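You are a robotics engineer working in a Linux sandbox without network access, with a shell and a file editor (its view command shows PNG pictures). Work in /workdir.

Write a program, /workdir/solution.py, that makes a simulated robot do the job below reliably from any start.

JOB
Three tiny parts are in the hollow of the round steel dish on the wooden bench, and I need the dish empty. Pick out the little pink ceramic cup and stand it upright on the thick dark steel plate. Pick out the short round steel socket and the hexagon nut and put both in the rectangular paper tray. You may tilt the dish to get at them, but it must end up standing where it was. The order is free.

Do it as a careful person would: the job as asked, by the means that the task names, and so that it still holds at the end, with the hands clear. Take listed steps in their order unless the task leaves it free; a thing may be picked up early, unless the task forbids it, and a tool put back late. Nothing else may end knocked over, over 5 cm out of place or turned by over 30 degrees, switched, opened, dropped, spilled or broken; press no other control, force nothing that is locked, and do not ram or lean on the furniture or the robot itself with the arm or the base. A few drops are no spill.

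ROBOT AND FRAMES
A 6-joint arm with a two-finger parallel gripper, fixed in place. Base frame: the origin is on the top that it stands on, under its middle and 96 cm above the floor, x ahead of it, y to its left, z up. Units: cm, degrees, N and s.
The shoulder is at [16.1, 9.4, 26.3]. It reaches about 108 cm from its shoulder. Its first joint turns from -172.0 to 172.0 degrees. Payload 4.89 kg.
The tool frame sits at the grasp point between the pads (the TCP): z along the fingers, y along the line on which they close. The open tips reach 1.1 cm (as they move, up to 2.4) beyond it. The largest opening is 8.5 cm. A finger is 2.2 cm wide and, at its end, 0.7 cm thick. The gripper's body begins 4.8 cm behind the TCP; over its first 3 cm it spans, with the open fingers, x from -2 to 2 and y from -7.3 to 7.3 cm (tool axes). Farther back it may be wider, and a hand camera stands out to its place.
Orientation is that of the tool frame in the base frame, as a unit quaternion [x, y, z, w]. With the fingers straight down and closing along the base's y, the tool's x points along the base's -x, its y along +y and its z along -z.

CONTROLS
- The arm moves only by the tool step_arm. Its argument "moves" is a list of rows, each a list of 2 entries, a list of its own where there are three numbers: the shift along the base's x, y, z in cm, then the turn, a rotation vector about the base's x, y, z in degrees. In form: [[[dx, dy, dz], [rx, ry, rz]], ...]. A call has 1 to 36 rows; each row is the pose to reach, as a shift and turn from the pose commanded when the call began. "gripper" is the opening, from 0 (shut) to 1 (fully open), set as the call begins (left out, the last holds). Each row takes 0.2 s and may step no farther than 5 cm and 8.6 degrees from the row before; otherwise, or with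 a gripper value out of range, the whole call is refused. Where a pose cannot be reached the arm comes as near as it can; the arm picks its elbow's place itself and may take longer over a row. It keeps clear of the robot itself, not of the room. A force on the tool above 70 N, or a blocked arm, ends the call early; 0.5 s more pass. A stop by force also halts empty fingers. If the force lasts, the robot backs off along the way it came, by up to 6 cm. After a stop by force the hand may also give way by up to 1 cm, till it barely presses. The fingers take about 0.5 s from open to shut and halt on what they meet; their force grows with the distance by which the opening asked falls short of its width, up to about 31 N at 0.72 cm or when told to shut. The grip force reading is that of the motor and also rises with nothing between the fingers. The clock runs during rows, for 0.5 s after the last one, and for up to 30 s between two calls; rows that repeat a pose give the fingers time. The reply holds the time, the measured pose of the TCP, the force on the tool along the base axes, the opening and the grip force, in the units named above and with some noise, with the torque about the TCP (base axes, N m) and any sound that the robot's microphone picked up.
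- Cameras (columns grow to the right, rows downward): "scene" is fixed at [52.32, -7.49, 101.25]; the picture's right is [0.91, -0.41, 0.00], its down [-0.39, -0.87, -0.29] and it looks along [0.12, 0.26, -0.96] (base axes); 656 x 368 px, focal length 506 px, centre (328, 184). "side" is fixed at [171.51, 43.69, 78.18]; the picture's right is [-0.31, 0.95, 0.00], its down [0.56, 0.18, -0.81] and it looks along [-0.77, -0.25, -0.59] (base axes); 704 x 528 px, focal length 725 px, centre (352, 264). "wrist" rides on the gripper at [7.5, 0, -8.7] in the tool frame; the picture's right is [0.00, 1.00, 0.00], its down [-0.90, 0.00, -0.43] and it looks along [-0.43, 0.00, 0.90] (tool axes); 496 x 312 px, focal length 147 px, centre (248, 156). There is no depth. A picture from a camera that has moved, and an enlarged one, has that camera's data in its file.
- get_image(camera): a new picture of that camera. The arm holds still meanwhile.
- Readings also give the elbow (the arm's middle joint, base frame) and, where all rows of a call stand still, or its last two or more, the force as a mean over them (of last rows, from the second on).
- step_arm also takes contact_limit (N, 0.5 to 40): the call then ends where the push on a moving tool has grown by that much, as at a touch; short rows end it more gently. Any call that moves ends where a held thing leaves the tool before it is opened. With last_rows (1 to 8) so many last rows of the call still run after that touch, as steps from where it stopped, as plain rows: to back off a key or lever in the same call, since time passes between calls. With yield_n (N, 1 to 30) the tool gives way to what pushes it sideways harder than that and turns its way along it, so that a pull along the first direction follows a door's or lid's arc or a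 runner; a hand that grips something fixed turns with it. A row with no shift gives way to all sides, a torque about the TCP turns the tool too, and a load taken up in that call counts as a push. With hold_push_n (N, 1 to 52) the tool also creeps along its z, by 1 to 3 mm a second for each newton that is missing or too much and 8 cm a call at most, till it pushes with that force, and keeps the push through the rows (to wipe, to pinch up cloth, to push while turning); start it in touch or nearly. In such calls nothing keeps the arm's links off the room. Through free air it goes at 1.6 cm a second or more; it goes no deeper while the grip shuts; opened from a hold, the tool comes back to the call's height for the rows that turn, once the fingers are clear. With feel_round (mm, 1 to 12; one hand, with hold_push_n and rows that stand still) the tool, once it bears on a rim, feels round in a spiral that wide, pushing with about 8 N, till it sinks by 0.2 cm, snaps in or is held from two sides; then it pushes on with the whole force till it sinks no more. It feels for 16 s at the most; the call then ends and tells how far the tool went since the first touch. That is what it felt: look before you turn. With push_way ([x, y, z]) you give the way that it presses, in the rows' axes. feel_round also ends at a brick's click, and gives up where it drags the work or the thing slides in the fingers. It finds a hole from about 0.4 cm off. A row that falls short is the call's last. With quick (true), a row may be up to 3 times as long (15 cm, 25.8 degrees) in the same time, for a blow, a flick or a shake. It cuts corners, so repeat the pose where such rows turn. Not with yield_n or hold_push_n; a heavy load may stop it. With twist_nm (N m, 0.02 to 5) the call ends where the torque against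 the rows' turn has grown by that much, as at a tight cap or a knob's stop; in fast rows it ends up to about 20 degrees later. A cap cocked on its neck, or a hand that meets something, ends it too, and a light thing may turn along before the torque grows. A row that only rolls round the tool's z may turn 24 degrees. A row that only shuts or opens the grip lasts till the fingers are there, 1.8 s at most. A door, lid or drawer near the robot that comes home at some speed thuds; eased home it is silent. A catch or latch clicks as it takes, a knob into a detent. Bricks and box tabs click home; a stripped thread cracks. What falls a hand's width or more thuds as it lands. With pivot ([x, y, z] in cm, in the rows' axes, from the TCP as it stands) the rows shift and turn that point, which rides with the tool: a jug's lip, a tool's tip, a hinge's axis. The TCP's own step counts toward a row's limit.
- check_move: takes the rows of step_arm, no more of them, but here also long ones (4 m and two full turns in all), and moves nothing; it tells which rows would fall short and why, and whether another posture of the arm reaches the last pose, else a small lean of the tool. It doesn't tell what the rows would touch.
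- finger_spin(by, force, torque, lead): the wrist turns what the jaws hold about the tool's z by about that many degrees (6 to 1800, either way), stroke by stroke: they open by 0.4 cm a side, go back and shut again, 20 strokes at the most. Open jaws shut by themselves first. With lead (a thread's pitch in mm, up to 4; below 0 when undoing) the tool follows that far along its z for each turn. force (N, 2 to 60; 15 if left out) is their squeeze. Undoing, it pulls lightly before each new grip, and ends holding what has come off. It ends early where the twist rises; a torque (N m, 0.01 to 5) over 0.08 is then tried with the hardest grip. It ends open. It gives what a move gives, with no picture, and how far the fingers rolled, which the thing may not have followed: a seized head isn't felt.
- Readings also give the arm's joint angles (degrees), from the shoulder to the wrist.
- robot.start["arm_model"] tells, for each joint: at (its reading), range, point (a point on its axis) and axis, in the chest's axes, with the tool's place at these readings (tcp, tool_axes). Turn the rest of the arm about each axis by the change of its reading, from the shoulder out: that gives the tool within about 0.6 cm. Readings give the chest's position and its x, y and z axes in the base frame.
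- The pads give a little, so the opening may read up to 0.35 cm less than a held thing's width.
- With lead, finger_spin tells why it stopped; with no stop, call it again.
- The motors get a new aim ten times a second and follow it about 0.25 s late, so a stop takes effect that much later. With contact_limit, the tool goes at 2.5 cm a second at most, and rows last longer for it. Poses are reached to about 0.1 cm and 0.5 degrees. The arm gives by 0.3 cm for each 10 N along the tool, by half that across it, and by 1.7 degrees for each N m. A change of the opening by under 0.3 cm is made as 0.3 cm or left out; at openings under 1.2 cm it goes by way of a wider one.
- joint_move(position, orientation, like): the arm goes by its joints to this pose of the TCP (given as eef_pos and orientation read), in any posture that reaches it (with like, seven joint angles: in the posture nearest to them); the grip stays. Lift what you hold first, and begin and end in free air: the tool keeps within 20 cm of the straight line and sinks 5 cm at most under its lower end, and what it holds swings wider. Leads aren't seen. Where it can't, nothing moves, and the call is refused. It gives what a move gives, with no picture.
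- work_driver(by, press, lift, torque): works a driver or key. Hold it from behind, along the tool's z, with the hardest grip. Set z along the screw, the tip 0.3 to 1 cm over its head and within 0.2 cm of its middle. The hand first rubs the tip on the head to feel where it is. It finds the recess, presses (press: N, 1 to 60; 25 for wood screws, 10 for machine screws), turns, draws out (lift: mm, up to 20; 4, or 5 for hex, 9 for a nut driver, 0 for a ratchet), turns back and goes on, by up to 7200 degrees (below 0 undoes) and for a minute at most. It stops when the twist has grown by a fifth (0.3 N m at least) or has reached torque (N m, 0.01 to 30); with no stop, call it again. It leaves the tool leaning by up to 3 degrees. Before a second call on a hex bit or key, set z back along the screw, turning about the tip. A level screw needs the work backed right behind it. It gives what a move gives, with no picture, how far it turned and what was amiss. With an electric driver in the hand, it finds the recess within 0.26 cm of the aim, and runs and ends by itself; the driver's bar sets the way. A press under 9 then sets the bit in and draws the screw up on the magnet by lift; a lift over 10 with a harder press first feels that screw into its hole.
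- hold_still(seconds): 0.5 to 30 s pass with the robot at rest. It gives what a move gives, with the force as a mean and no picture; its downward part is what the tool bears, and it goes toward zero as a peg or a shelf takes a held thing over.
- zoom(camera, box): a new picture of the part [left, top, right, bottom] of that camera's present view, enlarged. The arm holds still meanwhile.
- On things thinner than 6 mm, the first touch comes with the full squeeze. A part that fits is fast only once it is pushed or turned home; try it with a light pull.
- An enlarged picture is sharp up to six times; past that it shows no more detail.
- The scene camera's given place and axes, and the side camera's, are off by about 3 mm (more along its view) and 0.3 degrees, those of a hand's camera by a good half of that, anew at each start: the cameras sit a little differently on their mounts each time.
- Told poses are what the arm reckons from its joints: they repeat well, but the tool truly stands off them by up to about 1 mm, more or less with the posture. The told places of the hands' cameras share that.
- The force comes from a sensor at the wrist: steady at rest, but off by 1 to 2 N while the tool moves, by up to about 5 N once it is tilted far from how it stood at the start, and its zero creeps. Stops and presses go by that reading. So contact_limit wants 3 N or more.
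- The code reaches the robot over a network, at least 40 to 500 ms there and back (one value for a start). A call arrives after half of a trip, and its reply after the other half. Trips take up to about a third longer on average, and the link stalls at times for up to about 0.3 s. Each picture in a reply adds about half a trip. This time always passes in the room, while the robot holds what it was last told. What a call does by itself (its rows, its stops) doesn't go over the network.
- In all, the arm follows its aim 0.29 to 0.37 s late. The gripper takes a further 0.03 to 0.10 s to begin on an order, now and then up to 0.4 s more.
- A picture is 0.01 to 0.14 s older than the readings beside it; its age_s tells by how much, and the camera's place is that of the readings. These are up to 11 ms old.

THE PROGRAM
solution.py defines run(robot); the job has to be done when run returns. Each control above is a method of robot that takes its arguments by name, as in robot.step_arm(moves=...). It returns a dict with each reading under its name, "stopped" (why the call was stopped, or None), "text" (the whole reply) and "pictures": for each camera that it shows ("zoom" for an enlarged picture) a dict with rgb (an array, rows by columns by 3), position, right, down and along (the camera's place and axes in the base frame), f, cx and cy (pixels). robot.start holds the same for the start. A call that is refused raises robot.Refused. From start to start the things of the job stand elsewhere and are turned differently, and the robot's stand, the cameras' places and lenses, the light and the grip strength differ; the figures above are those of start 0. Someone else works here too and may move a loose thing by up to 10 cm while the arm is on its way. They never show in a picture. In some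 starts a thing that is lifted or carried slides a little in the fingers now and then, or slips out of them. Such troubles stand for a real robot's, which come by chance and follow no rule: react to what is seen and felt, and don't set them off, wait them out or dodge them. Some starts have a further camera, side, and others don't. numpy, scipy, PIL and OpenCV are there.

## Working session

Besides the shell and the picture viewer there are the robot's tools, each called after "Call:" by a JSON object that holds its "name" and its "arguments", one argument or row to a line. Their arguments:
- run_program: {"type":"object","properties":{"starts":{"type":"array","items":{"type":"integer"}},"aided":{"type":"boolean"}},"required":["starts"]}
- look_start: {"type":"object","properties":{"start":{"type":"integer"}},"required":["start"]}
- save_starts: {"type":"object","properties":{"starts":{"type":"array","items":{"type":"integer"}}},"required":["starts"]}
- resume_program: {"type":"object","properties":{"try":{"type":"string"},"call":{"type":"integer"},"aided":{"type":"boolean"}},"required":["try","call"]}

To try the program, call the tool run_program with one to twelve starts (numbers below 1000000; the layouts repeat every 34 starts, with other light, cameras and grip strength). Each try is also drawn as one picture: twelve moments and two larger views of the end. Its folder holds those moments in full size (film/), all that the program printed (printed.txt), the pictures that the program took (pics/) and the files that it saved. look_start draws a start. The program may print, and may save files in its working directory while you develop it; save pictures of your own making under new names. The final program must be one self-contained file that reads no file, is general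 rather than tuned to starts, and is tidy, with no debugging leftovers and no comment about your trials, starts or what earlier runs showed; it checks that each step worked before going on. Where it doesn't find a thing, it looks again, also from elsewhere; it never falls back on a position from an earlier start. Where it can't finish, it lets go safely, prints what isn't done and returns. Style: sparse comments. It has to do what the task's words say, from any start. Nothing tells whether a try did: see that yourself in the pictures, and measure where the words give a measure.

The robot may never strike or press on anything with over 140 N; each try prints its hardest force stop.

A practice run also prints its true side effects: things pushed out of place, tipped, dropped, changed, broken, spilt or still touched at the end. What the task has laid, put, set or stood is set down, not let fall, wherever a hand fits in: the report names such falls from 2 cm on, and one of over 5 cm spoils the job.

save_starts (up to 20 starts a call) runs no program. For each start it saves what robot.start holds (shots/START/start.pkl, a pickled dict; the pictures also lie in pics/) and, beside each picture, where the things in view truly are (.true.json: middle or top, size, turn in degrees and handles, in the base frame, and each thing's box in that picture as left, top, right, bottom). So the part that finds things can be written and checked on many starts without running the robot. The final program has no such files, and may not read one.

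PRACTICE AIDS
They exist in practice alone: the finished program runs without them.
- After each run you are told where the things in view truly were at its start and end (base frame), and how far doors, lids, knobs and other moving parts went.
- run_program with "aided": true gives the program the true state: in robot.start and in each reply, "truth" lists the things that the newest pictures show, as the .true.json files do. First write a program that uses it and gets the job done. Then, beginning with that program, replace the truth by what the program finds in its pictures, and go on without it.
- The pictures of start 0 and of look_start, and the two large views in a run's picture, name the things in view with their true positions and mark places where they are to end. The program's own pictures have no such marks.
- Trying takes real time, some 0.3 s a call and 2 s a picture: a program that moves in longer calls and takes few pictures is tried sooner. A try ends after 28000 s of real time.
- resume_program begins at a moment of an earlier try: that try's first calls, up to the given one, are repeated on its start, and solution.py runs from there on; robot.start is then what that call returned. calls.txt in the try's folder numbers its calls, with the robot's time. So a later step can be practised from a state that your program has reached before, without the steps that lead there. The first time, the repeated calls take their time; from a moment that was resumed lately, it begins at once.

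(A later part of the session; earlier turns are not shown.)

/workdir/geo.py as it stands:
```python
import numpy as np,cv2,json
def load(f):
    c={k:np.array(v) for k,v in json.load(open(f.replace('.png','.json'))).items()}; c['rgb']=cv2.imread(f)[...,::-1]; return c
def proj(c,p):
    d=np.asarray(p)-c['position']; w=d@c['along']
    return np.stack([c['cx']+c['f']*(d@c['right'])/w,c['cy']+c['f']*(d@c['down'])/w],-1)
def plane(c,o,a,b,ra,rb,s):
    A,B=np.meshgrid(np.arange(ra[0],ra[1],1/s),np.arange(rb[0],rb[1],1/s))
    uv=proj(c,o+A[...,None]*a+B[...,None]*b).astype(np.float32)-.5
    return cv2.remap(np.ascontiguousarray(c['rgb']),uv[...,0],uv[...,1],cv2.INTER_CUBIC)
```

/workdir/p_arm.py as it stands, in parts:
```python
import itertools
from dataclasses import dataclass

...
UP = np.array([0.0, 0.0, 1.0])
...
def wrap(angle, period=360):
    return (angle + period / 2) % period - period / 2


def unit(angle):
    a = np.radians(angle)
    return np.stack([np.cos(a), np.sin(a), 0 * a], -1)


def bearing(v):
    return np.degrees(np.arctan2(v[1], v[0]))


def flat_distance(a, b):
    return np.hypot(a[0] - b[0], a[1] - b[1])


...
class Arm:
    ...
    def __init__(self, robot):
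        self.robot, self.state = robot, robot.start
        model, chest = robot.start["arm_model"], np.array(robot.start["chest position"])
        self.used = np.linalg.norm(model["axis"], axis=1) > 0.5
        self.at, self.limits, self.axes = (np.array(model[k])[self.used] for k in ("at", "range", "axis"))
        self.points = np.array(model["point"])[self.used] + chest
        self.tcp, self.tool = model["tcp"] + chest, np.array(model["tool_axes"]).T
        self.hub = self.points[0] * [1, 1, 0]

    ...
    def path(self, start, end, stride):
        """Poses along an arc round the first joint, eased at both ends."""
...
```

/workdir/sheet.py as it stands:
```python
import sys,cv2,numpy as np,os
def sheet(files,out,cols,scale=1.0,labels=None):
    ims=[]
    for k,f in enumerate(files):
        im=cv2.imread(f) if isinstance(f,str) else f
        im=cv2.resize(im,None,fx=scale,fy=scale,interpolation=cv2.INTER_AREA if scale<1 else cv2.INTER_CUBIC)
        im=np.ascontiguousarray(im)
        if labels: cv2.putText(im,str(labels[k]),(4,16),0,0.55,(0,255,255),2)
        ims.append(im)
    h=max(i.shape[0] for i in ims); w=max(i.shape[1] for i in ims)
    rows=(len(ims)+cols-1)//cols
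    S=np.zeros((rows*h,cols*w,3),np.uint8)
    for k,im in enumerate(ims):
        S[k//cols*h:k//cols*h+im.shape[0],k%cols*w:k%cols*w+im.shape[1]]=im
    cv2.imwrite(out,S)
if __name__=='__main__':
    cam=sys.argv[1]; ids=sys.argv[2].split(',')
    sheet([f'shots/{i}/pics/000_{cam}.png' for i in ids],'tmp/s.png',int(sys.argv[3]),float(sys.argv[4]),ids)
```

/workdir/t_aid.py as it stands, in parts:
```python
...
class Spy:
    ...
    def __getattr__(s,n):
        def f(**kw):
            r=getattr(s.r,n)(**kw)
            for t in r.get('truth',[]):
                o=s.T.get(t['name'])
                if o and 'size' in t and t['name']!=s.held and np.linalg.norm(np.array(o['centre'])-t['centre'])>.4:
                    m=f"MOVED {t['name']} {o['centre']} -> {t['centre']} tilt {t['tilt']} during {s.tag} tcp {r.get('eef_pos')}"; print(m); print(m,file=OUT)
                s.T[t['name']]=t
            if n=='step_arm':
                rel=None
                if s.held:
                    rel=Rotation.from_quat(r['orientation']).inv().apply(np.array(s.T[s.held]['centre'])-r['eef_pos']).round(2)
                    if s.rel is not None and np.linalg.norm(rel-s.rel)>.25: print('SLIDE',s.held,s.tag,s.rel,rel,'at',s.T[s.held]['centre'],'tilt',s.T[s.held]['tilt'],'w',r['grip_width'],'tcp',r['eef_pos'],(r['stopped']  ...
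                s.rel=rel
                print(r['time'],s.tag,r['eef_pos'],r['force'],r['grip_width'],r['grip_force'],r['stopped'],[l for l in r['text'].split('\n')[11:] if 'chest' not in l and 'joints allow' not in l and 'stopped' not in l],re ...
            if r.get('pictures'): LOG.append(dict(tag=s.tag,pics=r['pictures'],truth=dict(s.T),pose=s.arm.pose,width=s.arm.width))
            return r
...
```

```bash
cd /workdir; grep -l -E 'blocked|leant|hardest' runs/007_*/trace.txt; ls runs/007_start5/film; python3 - <<'E'
from geo import *
from sheet import sheet
import glob
fs=sorted(glob.glob('runs/007_start5/film/*.png'))
ims=[fs[6],fs[10],'shots/5/pics/000_side.png']
for i in (5,4,32):
    c=load(f'shots/{i}/pics/000_scene.png')
    im=np.ascontiguousarray(plane(c,np.array([0,0,-8.]),np.array([1.,0,0]),np.array([0,-1.,0]),(20,150),(-50,50),5)[...,::-1])
    for y in range(-40,50,10): cv2.line(im,(0,(50-y)*5),(999,(50-y)*5),(0,255,0),1); cv2.putText(im,str(y),(0,(50-y)*5),0,.5,(0,0,255))
    ims.append(im)
sheet(ims,'tmp/s.png',3,.8)
E
```

```text
runs/007_start3/trace.txt
runs/007_start5/trace.txt
00_0s.png
01_13s.png
02_30s.png
03_41s.png
04_52s.png
05_64s.png
06_83s.png
07_95s.png
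08_106s.png
09_119s.png
10_142s.png
11_148s.png
```

View /workdir/tmp/s.png

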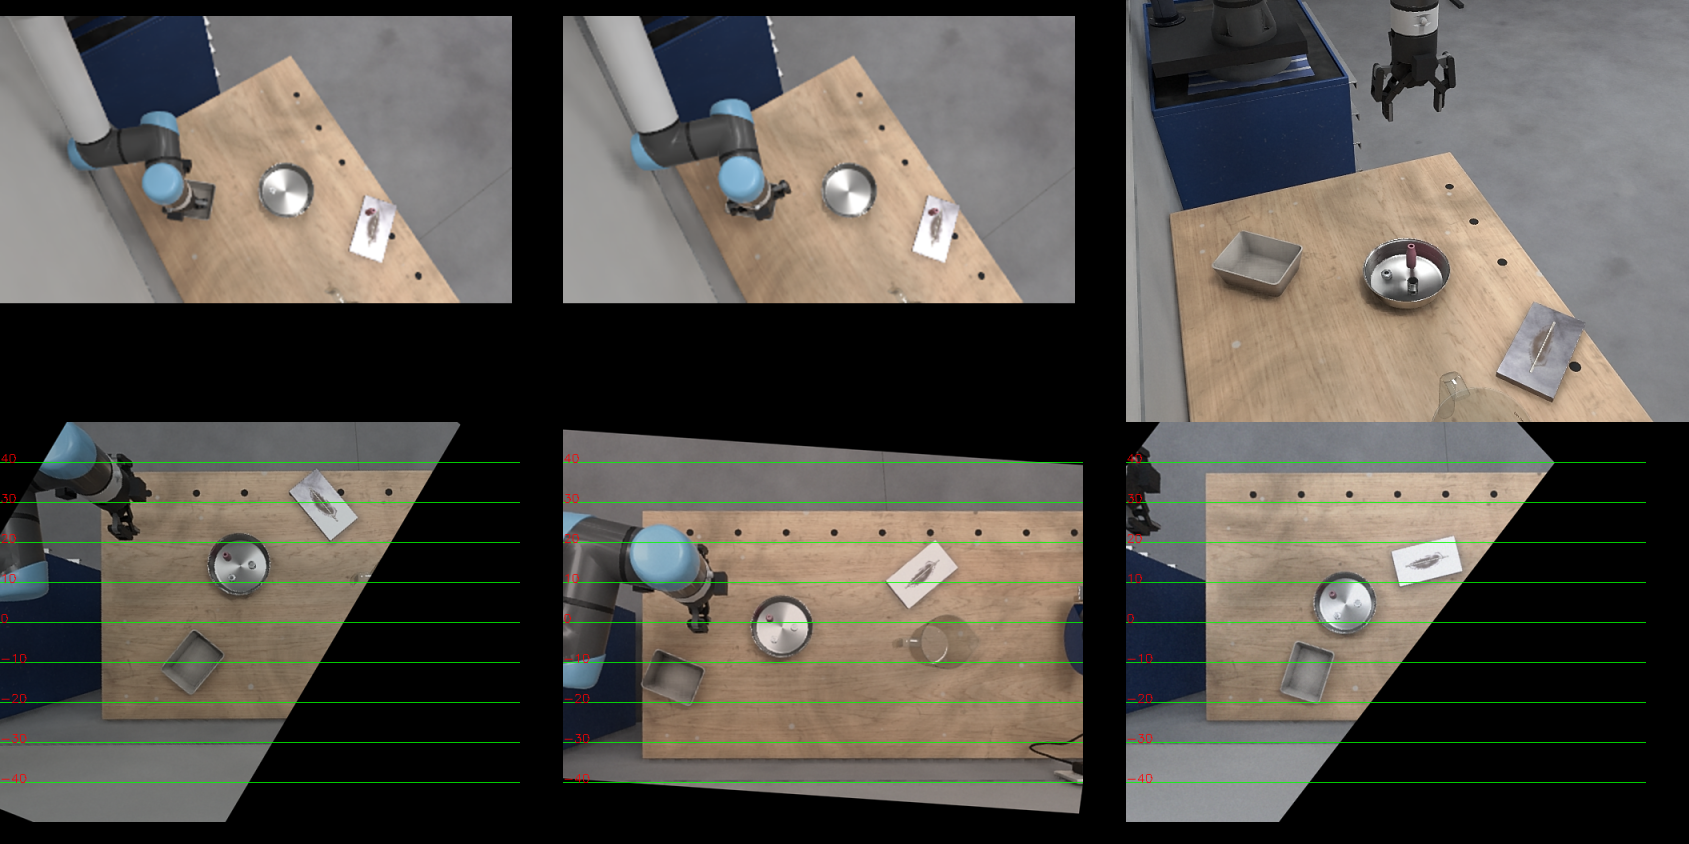

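```bash
cd /workdir
cat > p_view.py <<'E'


class View:
    """A picture with its camera."""

    def __init__(self, picture):
        self.rgb = np.asarray(picture["rgb"], np.float32)
        self.eye = np.array(picture["position"], float)
        self.axes = np.array([picture[k] for k in ("right", "down", "along")], float)
        self.f, self.centre = float(picture["f"]), np.array([picture["cx"], picture["cy"]]) - 0.5
        self.size = np.array(self.rgb.shape[1::-1])
        self.fields = {}

    def project(self, points):
        local = (points - self.eye) @ self.axes.T
        return self.centre + self.f * local[..., :2] / np.maximum(local[..., 2:], 1e-3)

    def cast(self, pixels, z):
        rays = (np.asarray(pixels) - self.centre) / self.f @ self.axes[:2] + self.axes[2]
        return self.eye + rays * (z - self.eye[2]) / np.minimum(rays[..., 2:], -1e-3)

    def scale(self, point):
        """Pixels to the centimetre at this point."""
        return self.f / max((point[:3] - self.eye) @ self.axes[2], 1)

    def shows(self, points):
        pixels = self.project(points)
        return ((pixels >= 0) & (pixels <= self.size - 1)).all(-1)

    def read(self, image, points, outside=0):
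        pixels = self.project(points).astype(np.float32)
        table = np.clip(pixels, -9, 9999).reshape(-1, pixels.shape[-2], 2)
        values = cv2.remap(image, table, None, cv2.INTER_LINEAR, borderValue=(outside,) * 3)
        return values.reshape(pixels.shape[:-1] + image.shape[2:])

    @cached_property
    def tint(self):
        """Log brightness, warmth (red over blue) and rosiness (red and blue over green)."""
        r, g, b = np.log(cv2.GaussianBlur(self.rgb, (0, 0), 0.7) + 12).transpose(2, 0, 1)
        return np.dstack([(r + g + b) / 3, r - b, 0.6 * r + 0.4 * b - g])

    @cached_property
    def wood_tint(self):
        tint = self.tint.reshape(-1, 3)
        warm = tint[(tint[:, 1] > 0.2) & (tint[:, 0] > 4.2) & (tint[:, 2] < 0.15)]
        if len(warm) < 50:
            return np.array([5.0, 0.4, 0.03])
        return np.median(warm[warm[:, 1] > 0.7 * np.percentile(warm[:, 1], 90)], axis=0)

    @cached_property
    def wood(self):
        """From 0 for grey, dark or coloured things to 1 for the bench top."""
        light, warmth, rose = (self.tint - self.wood_tint).transpose(2, 0, 1)
        cues = [(warmth + 0.24) / 0.14, (light + 1.0) / 0.3, (0.2 - rose) / 0.08]
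        return np.clip(np.min(cues, axis=0), 0, 1).astype(np.float32)

    def edges(self, blur):
        """Sharp edges as doubled angles, blurred by so many pixels."""
        blur = 0 if blur < 0.6 else 2 ** (round(2 * np.log2(blur)) / 2)
        if 0 not in self.fields:
            image = self.tint * np.float32([1, 1.5, 2.5])
            gx, gy = (cv2.Sobel(image, cv2.CV_32F, k, 1 - k) / 8 for k in (1, 0))
            energy = (gx * gx + gy * gy).sum(2)
            floor = 6 * np.percentile(energy, 30) + 1e-4
            field = np.dstack([(gx * gx - gy * gy).sum(2), (2 * gx * gy).sum(2)])
            self.fields[0] = field / (energy + 0.6 * cv2.GaussianBlur(energy, (0, 0), 3) + floor)[..., None]
        if blur not in self.fields:
            self.fields[blur] = cv2.GaussianBlur(self.fields[0], (0, 0), blur)
        return self.fields[blur]

    def support(self, outline, blur, shifts=np.zeros((1, 3))):
        """How well edges of the picture follow an outline, for each shift of it."""
        points, tangents = outline
        along = self.project(points + 0.01 * tangents) - self.project(points)
        doubled = 2 * np.arctan2(along[:, 1], along[:, 0])
        field = self.read(self.edges(blur * self.scale(points.mean(0))), points + shifts[:, None])
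        return -(field[..., 0] @ np.cos(doubled) + field[..., 1] @ np.sin(doubled)) / len(points)


def grid(centre, half, step):
    x, y = (np.arange(-h, h + step / 2, step) for h in np.broadcast_to(half, 2))
    return centre + np.stack(np.broadcast_arrays(x[None], y[:, None], 0.0), -1)


def joined(*outlines):
    return tuple(np.concatenate(column) for column in zip(*outlines))


def circle(centre, radius, count):
    angles = np.arange(count) * 360 / count
    return centre + radius * unit(angles), unit(angles + 90)


def line(a, b, count):
    return np.linspace(a, b, count), np.tile((b - a) / np.linalg.norm(b - a), (count, 1))


def rectangle(centre, yaw, half, corner):
    sides = []
    for k in range(4):
        middle = centre + half[k % 2] * unit(yaw + 90 * k)
        reach = (half[1 - k % 2] - corner) * unit(yaw + 90 * k + 90)
        sides.append(line(middle - reach, middle + reach, int(6 * half[1 - k % 2])))
    return joined(*sides)
E
sed -i 's/^from dataclasses import dataclass/from dataclasses import dataclass\nfrom functools import cached_property/' p_arm.py
cat > dev.py <<'E'
import pickle,glob,json,os,time
import numpy as np
for f in ('p_arm.py','p_view.py','p_find.py'):
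    if os.path.exists(f): exec(compile(open(f).read(),f,'exec'))
from sheet import sheet
NZ='ceramic nozzle'; PL='thick steel plate'; TR='paper tray'; DI='steel parts dish'
def shot(i):
    s=pickle.load(open(f'shots/{i}/start.pkl','rb'));T={}
    for f in glob.glob(f'shots/{i}/pics/*.true.json'):
        for t in json.load(open(f))['things']: T[t['name']]=t
    y=T['nut']['yaw']; z0=round(T['nut']['foot_top_z'][0]-1.4,1)
    d=np.array(T[NZ]['centre'])+3*unit(y)-2*unit(y+90)
    tr=dict(dish=np.r_[d[:2],z0,0],plate=np.r_[T[PL]['centre'][:2],z0,T[PL]['yaw']],tray=np.r_[T[TR]['centre'][:2],z0,T[TR]['yaw']])
    return s,T,tr
def logs(pat):
    for f in sorted(glob.glob(f'runs/{pat}/log.pkl')):
        L=pickle.load(open(f,'rb')); i=int(f.split('start')[1].split('/')[0])
        for e in L: e['view']=View(list(e['pics'].values())[0])
        yield i,L
def bgr(v): return np.ascontiguousarray(v.rgb[...,::-1]).clip(0,255).astype(np.uint8)
def gray(a): return cv2.cvtColor((np.clip(a,0,1)*255).astype(np.uint8),cv2.COLOR_GRAY2BGR)
E
cat > t1.py <<'E'
from dev import *
# radial edge profile of the dish, and outlines of plate / tray, at the true pose
import collections
acc=collections.defaultdict(list)
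for i,L in logs('007_*'):
    s,T,tr=shot(i); d=tr['dish'][:3]
    V=[e['view'] for e in L if e['tag'] in('dishA','dishB')][:2]
    sh=grid(np.zeros(3),.5,.05).reshape(-1,3)
    sc=sum(v.support(circle(d+1.4*UP,6.15,90),.06,sh)+v.support(circle(d+4.2*UP,7.3,90),.1,sh) for v in V); o=sh[sc.argmax()]
    rs=np.arange(5.7,7.81,.05)
    acc['floor'].append([sum(v.support(circle(d+o+1.4*UP,r,90),0)[0] for v in V)/2 for r in rs])
    acc['rim'].append([sum(v.support(circle(d+o+4.2*UP,r,90),0)[0] for v in V)/2 for r in rs])
    acc['wood'].append([sum(v.read(v.wood,circle(d+o+4.2*UP,r,90)[0]).mean() for v in V)/2 for r in rs])
    f=np.array(acc['floor'][-1]);w=np.array(acc['wood'][-1])
    print(i,o.round(2),'floor r',rs[:16][f[:16].argmax()].round(2),'wood r',np.interp(.5,w[25:],rs[25:]).round(2),V[0].wood_tint.round(2))
for k in acc: print(k,' '.join('%.2f:%.2f'%(r,x) for r,x in zip(rs,np.mean(acc[k],0)) if (r<6.5)==(k=='floor') and (r>6.85 or k=='floor')))
ims=[]
for i in (4,8,18,21,34,35):
    s,T,tr=shot(i); v=View(s['pictures']['scene']); t=v.tint-v.wood_tint
    ims+=[gray(v.wood),gray(np.hypot(*v.edges(0).transpose(2,0,1))),gray(.5+cv2.GaussianBlur(t[...,2],(0,0),1.5)*12)]
sheet(ims,'tmp/s.png',3,.75)
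E
python3 t1.py
```

```text
1 [0.15 0.05 0.  ] floor r 6.2 wood r 7.57 [4.87 0.41 0.03]
11 [-0.35  0.1   0.  ] floor r 6.2 wood r 7.62 [4.73 0.31 0.01]
12 [0.5  0.05 0.  ] floor r 6.15 wood r 7.55 [4.89 0.31 0.02]
14 [0.2 0.1 0. ] floor r 6.2 wood r 7.48 [4.94 0.25 0.01]
18 [-0. -0.  0.] floor r 6.2 wood r 7.38 [5.03 0.36 0.02]
29 [ 0.15 -0.05  0.  ] floor r 6.25 wood r 7.43 [4.71 0.3  0.02]
3 [-0.    0.35  0.  ] floor r 6.2 wood r 7.54 [4.77 0.36 0.02]
30 [0.3  0.05 0.  ] floor r 6.2 wood r 7.67 [4.89 0.32 0.02]
4 [-0.   -0.15  0.  ] floor r 6.2 wood r 7.44 [4.78 0.29 0.02]
5 [-0.15  0.15  0.  ] floor r 6.25 wood r 7.53 [4.76 0.37 0.03]
7 [-0.25 -0.    0.  ] floor r 6.2 wood r 7.37 [4.69 0.31 0.02]
8 [0.15 0.1  0.  ] floor r 6.2 wood r 7.57 [4.82 0.36 0.04]
floor 5.70:0.05 5.75:0.06 5.80:0.07 5.85:0.08 5.90:0.08 5.95:0.10 6.00:0.14 6.05:0.22 6.10:0.32 6.15:0.42 6.20:0.48 6.25:0.44 6.30:0.39 6.35:0.33 6.40:0.28 6.45:0.24 6.50:0.21
rim 6.90:0.29 6.95:0.30 7.00:0.31 7.05:0.31 7.10:0.28 7.15:0.30 7.20:0.37 7.25:0.44 7.30:0.47 7.35:0.49 7.40:0.49 7.45:0.45 7.50:0.38 7.55:0.32 7.60:0.27 7.65:0.23 7.70:0.20 7.75:0.17 7.80:0.13
wood 6.90:0.03 6.95:0.03 7.00:0.03 7.05:0.03 7.10:0.03 7.15:0.03 7.20:0.03 7.25:0.03 7.30:0.07 7.35:0.16 7.40:0.31 7.45:0.44 7.50:0.56 7.55:0.64 7.60:0.71 7.65:0.76 7.70:0.82 7.75:0.87 7.80:0.91
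```

View /workdir/tmp/s.png

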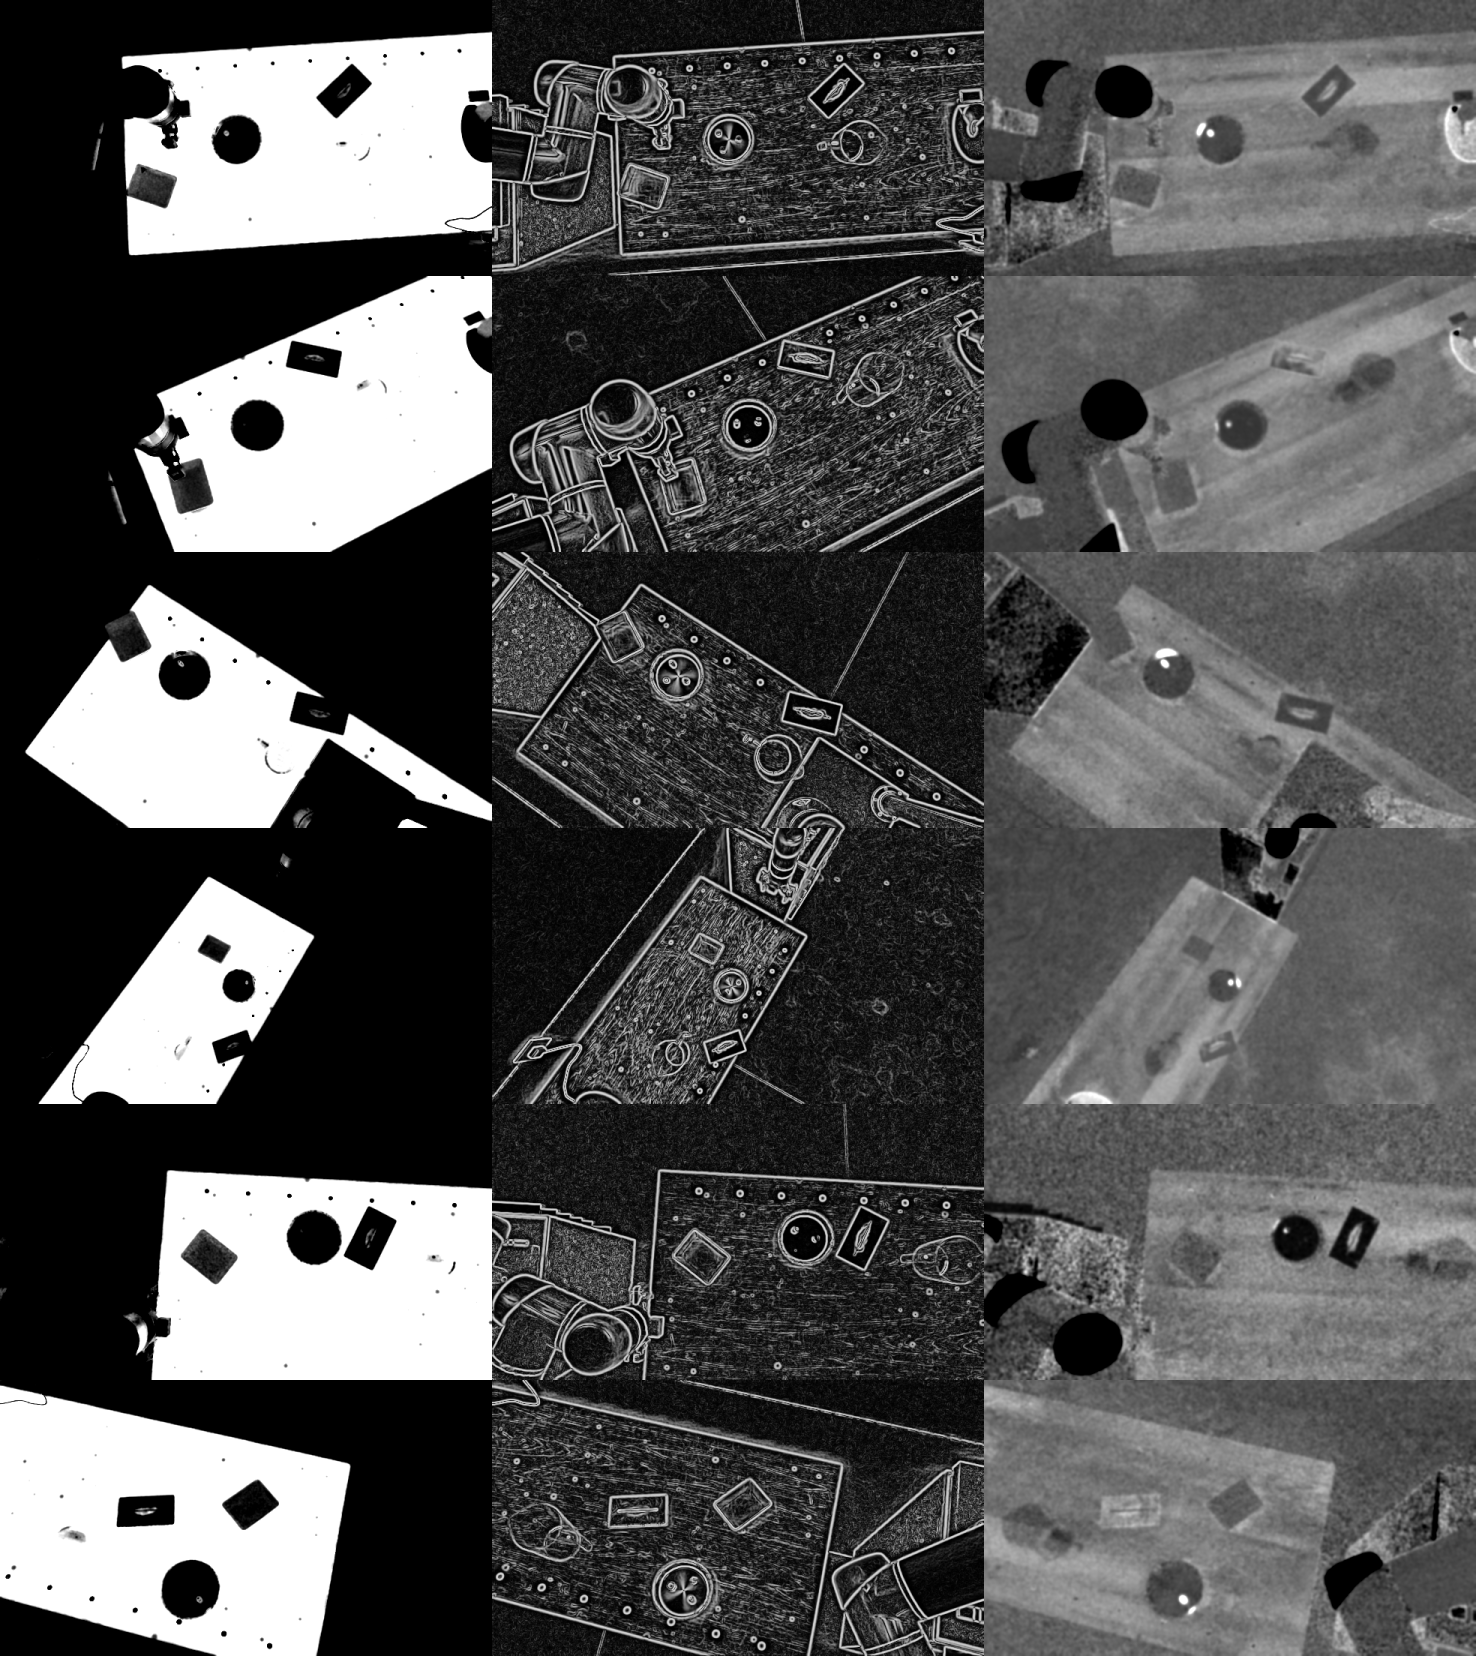

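```bash
cd /workdir; cat > p_find.py <<'E'


DISH_FLOOR, DISH_RIM = (6.2, 1.4), (7.38, 4.2)
PLATE_HALF, PLATE_TOP = (8.0, 4.5), 1.2
TRAY_HALF, TRAY_TOP, TRAY_FLOOR = (6.5, 5.0), 5.0, 0.4
JUG_FOOT, JUG_RIM = (5.0, 0.0), (5.9, 14.5)


def holder_outline(kind, place):
    """A place is x, y, the height of the bench and the turn."""
    foot, yaw = place[:3], place[3]
    if kind == "dish":
        return joined(*(circle(foot + z * UP, r, 80) for r, z in (DISH_FLOOR, DISH_RIM)))
    if kind == "plate":
        return rectangle(foot + PLATE_TOP * UP, yaw, PLATE_HALF, 0.1)
    return rectangle(foot + TRAY_TOP * UP, yaw, np.subtract(TRAY_HALF, 0.1), 1.0)


def beyond(kind, points, place):
    """How far points lie outside a holder's rim, seen from above."""
    d = points - place[:3]
    if kind == "dish":
        return np.hypot(d[..., 0], d[..., 1]) - DISH_RIM[0]
    half = PLATE_HALF if kind == "plate" else TRAY_HALF
    return np.maximum(abs(d @ unit(place[3])) - half[0], abs(d @ unit(place[3] + 90)) - half[1])


def climb(score, start, steps):
    """A nearby maximum of score over the entries whose step is not zero."""
    free = np.diag(steps)[np.flatnonzero(steps)]
    simplex = np.r_[np.zeros((1, len(free))), np.eye(len(free))]
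    best = optimize.minimize(lambda u: -score(start + u @ free), simplex[0], method="Nelder-Mead",
                             options=dict(initial_simplex=simplex, xatol=0.04, fatol=1e-3, maxfev=150))
    return -best.fun, start + best.x @ free


def peaks(scores, count, spacing):
    tops = np.flatnonzero(scores == ndimage.maximum_filter(scores, spacing))
    return [np.unravel_index(k, scores.shape) for k in tops[np.argsort(-scores.flat[tops])[:count]]]


def fit_holder(kind, views, place, free_height=False, blurs=(0.5, 0.2, 0.06)):
    for blur in blurs:
        steps = (blur + 0.05) * np.array([1, 1, 3 * free_height, 8 * (kind != "dish")])
        score, place = climb(lambda p: np.mean([v.support(holder_outline(kind, p), blur)[0] for v in views]),
                             place, steps)
    return score, place


def find_holder(kind, views, centre, half, heights):
    """The best match as (score, place), from gaps of its shape in the wood."""
    top = {"dish": DISH_RIM[1], "plate": PLATE_TOP, "tray": TRAY_TOP}[kind]
    patch, guesses = grid(np.zeros(3), 10.4, 0.4), []
    for z in heights:
        cells = grid(np.r_[centre[:2], z + top], half + 10, 0.4)
        wood = np.mean([v.read(v.wood, cells, 0.5) for v in views], axis=0)
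        for yaw in [0] if kind == "dish" else range(0, 180, 9):
            out = beyond(kind, patch, np.array([0, 0, 0, yaw]))
            ring, inside = abs(out - 1) < 0.7, abs(out + 1.3) < 1
            match = cv2.filter2D(wood, -1, np.float32(ring / ring.sum() - inside / inside.sum()))
            guesses += [(match[k], np.r_[cells[k][:2], z, yaw]) for k in peaks(match, 4, 25)]
    guesses.sort(key=lambda g: -g[0])
    fits, tried = [(0.0, guesses[0][1])], []
    for match, place in guesses:
        if match > 0.35 and len(tried) < 5 and all(flat_distance(place, p) > 5 for p in tried):
            tried.append(place)
            score, place = fit_holder(kind, views, place, len(heights) > 1)
            fits.append((score * (0.5 + 0.5 * match), place))
    return max(fits, key=lambda f: f[0])


def find_bench(views, z, centre):
    """Its four sides as (outward direction, offset), and those that may have the wall behind them."""
    cells = grid(np.r_[centre[:2], z], 80, 0.4)
    tops, borders, holes = [], [], []
    for view in views:
        seen = ndimage.binary_erosion(view.shows(cells), iterations=2)
        wood = view.read(view.wood, cells) > 0.5
        labels, count = ndimage.label(ndimage.binary_opening(wood, iterations=3))
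        if not count:
            continue
        top = ndimage.binary_fill_holes(labels == 1 + np.bincount(labels.flat)[1:].argmax())
        tops.append(cells[top])
        borders.append(cells[top & seen & ~ndimage.binary_erosion(top)])
        dark = top & ~wood & (view.read(view.tint, cells)[..., 0] < view.wood_tint[0] - 0.5)
        _, _, stats, middles = cv2.connectedComponentsWithStats(dark.astype(np.uint8))
        holes += [cells[int(m[1]), int(m[0])] for s, m in zip(stats, middles) if s[4] > 7 and max(s[2:4]) < 8]
    top, border = np.concatenate(tops), np.concatenate(borders)
    yaw = max(np.arange(0, 180, 0.5), key=lambda a: np.histogram(border @ unit(a), 500, (-200, 200))[0].max())
    sides = [(n, np.percentile(top @ n, 99.9)) for n in unit(yaw + np.arange(0, 360, 90))]
    # The dog holes run along the front edge.
    counts = [sum(3 < offset - hole @ n < 8 for hole in holes) for n, offset in sides]
    front = int(np.argmax(counts))
    return sides, [sides[front - 2]] if counts[front] >= 2 else sides
E
cat > t2.py <<'E'
from dev import *
import sys
for i in [int(x) for x in sys.argv[1].split(',')] if len(sys.argv)>1 else sorted(int(x) for x in os.listdir('shots')):
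    s,T,tr=shot(i); v=View(s['pictures']['scene']); t0=time.time(); c=v.cast(v.centre,0)
    sc,d=find_holder('dish',[v],c,70,range(-20,13,4)); out='%d dish %.2f %s'%(i,sc,(d-tr['dish'])[:3].round(1))
    for k in ('plate','tray'):
        sc,p=find_holder(k,[v],d,70,[d[2]]); e=p-tr[k]; out+=' %s %.2f %.1f %.0f'%(k,sc,np.hypot(*e[:2]),wrap(e[3],180))
    sides,walls=find_bench([v],d[2],d)
    print(out,'wall',[(round(bearing(n)),round(o,1)) for n,o in walls],'%.1fs'%(time.time()-t0))
E
python3 t2.py | sed 's/np.float64//g'
```

```text
0 dish 0.68 [-0.9 -0.9  2.1] plate 0.68 1.4 -0 tray 0.62 1.0 0 wall [(-90, (24.1))] 1.2s
1 dish 0.68 [0.6 0.1 1.6] plate 0.71 0.6 0 tray 0.70 1.1 0 wall [(-90, (23.4))] 1.2s
2 dish 0.64 [0.3 0.6 2.4] plate 0.69 0.8 -0 tray 0.65 1.2 1 wall [(90, (32.8)), (180, (-41.2)), (-90, (28.0)), (0, (148.4))] 1.1s
3 dish 0.69 [0.4 0.  2.1] plate 0.73 0.1 -0 tray 0.70 0.8 -1 wall [(90, (33.4)), (180, (-41.0)), (-90, (24.2)), (0, (139.8))] 1.1s
4 dish 0.69 [-0.3  0.   1.9] plate 0.74 0.8 -1 tray 0.55 0.2 1 wall [(90, (27.1)), (180, (-40.3)), (-90, (33.7)), (0, (154.7))] 1.1s
5 dish 0.69 [ 0.3 -0.1  1.9] plate 0.62 0.2 -0 tray 0.63 0.6 -0 wall [(-89, (24.5))] 1.1s
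6 dish 0.69 [-0.4 -0.3  1.6] plate 0.68 0.7 0 tray 0.68 0.3 0 wall [(-90, (33.9))] 1.1s
7 dish 0.72 [-0.2 -0.2  1.3] plate 0.70 0.5 0 tray 0.55 0.3 1 wall [(-90, (24.0))] 1.1s
8 dish 0.68 [-1.1 -0.2  3.3] plate 0.68 1.8 0 tray 0.55 0.2 0 wall [(90, (36.8)), (180, (-39.9)), (-90, (23.2)), (0, (153.5))] 1.2s
9 dish 0.69 [-0.2  0.3  2.1] plate 0.69 0.6 -0 tray 0.59 0.7 -0 wall [(-90, (33.3))] 1.1s
10 dish 0.66 [0.4 0.3 1.7] plate 0.70 0.5 0 tray 0.41 0.5 1 wall [(45, (37.7)), (135, (-6.8)), (-135, (23.1)), (-45, (97.2))] 1.1s
11 dish 0.66 [-0.2 -0.1  1.9] plate 0.70 0.5 1 tray 0.66 0.5 1 wall [(90, (37.1)), (180, (-40.9)), (-90, (23.3)), (0, (160.1))] 1.1s
12 dish 0.66 [-0.3 -0.   1.6] plate 0.58 0.6 0 tray 0.67 0.2 -0 wall [(-136, (23.6))] 1.1s
13 dish 0.70 [ 0.1 -0.5  2.2] plate 0.71 0.5 -0 tray 0.65 0.7 -0 wall [(-90, (24.1))] 1.1s
14 dish 0.70 [-0.7 -0.1  1.6] plate 0.62 0.8 -0 tray 0.49 1.0 0 wall [(180, (24.4))] 1.1s
15 dish 0.64 [-0.  -0.7  1.3] plate 0.69 0.5 -0 tray 0.63 0.7 0 wall [(-90, (24.2))] 1.1s
16 dish 0.69 [-0.2 -0.   1.4] plate 0.69 0.7 -0 tray 0.72 0.4 0 wall [(90, (40.8)), (180, (-40.4)), (-90, (23.6)), (0, (132.8))] 1.1s
17 dish 0.64 [-0.1  0.5  1.6] plate 0.70 0.8 0 tray 0.68 0.9 -0 wall [(-90, (27.9))] 1.1s
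18 dish 0.67 [-0.6  0.2  2.1] plate 0.63 0.4 -0 tray 0.53 1.0 1 wall [(90, (28.4))] 1.1s
19 dish 0.67 [-0.3 -0.   0.5] plate 0.65 0.7 -1 tray 0.65 0.4 -0 wall [(-90, (23.2))] 1.1s
20 dish 0.67 [-0.  -0.3  1.3] plate 0.69 0.3 0 tray 0.45 0.9 1 wall [(-90, (23.9))] 1.1s
21 dish 0.63 [0.4 0.4 1.5] plate 0.66 0.5 0 tray 0.68 1.0 1 wall [(90, (37.2)), (-180, (-41.3)), (-89, (24.1)), (1, (159.7))] 1.1s
22 dish 0.64 [0.7 0.5 1. ] plate 0.70 0.6 1 tray 0.70 0.8 -0 wall [(-90, (23.2))] 1.1s
23 dish 0.72 [-0.3  0.6  1.6] plate 0.70 1.1 -0 tray 0.70 0.3 -0 wall [(-136, (22.8))] 1.1s
24 dish 0.65 [-0.9 -0.2  1.3] plate 0.64 1.3 -0 tray 0.62 0.7 0 wall [(-90, (23.8))] 1.1s
25 dish 0.69 [0.1 0.5 1.2] plate 0.72 0.8 0 tray 0.73 0.8 -0 wall [(-89, (29.0))] 1.1s
26 dish 0.70 [-0.4 -0.5  1.3] plate 0.66 0.8 -0 tray 0.56 0.2 1 wall [(-90, (23.3))] 1.1s
28 dish 0.69 [-0.9 -0.   2.6] plate 0.73 1.3 0 tray 0.64 0.6 1 wall [(-90, (23.5))] 1.1s
29 dish 0.71 [-0.1  0.4  1.5] plate 0.56 0.8 -0 tray 0.69 0.3 -0 wall [(-135, (23.2))] 1.1s
30 dish 0.62 [-0.4 -0.6  1.8] plate 0.62 0.6 -1 tray 0.63 1.2 -1 wall [(180, (24.0))] 1.1s
31 dish 0.68 [ 0.2 -0.6  1.7] plate 0.74 0.6 0 tray 0.66 0.5 -0 wall [(90, (36.6)), (180, (-41.0)), (-90, (24.2)), (0, (113.0))] 1.0s
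32 dish 0.71 [-0.1 -0.5  1.8] plate 0.72 0.6 0 tray 0.61 0.3 0 wall [(-90, (24.2))] 1.0s
34 dish 0.66 [-0.7 -0.8  3.3] plate 0.68 1.3 -0 tray 0.60 0.5 0 wall [(-90, (21.2))] 1.1s
35 dish 0.67 [0.3 0.4 1.7] plate 0.70 0.9 -1 tray 0.71 1.2 -0 wall [(-90, (22.3))] 1.1s
36 dish 0.70 [-0.3  0.2  1.8] plate 0.69 0.6 -0 tray 0.72 0.4 0 wall [(-90, (28.4))] 1.2s
37 dish 0.68 [0.3 0.  1.9] plate 0.70 0.3 0 tray 0.71 0.6 -1 wall [(-90, (23.8))] 1.1s
38 dish 0.67 [-0.   0.5  2.5] plate 0.72 0.7 -1 tray 0.61 0.7 0 wall [(-90, (33.2))] 1.1s
39 dish 0.64 [ 1.  -0.5  1.6] plate 0.67 0.9 -0 tray 0.65 1.3 -0 wall [(-90, (24.0))] 1.0s
```

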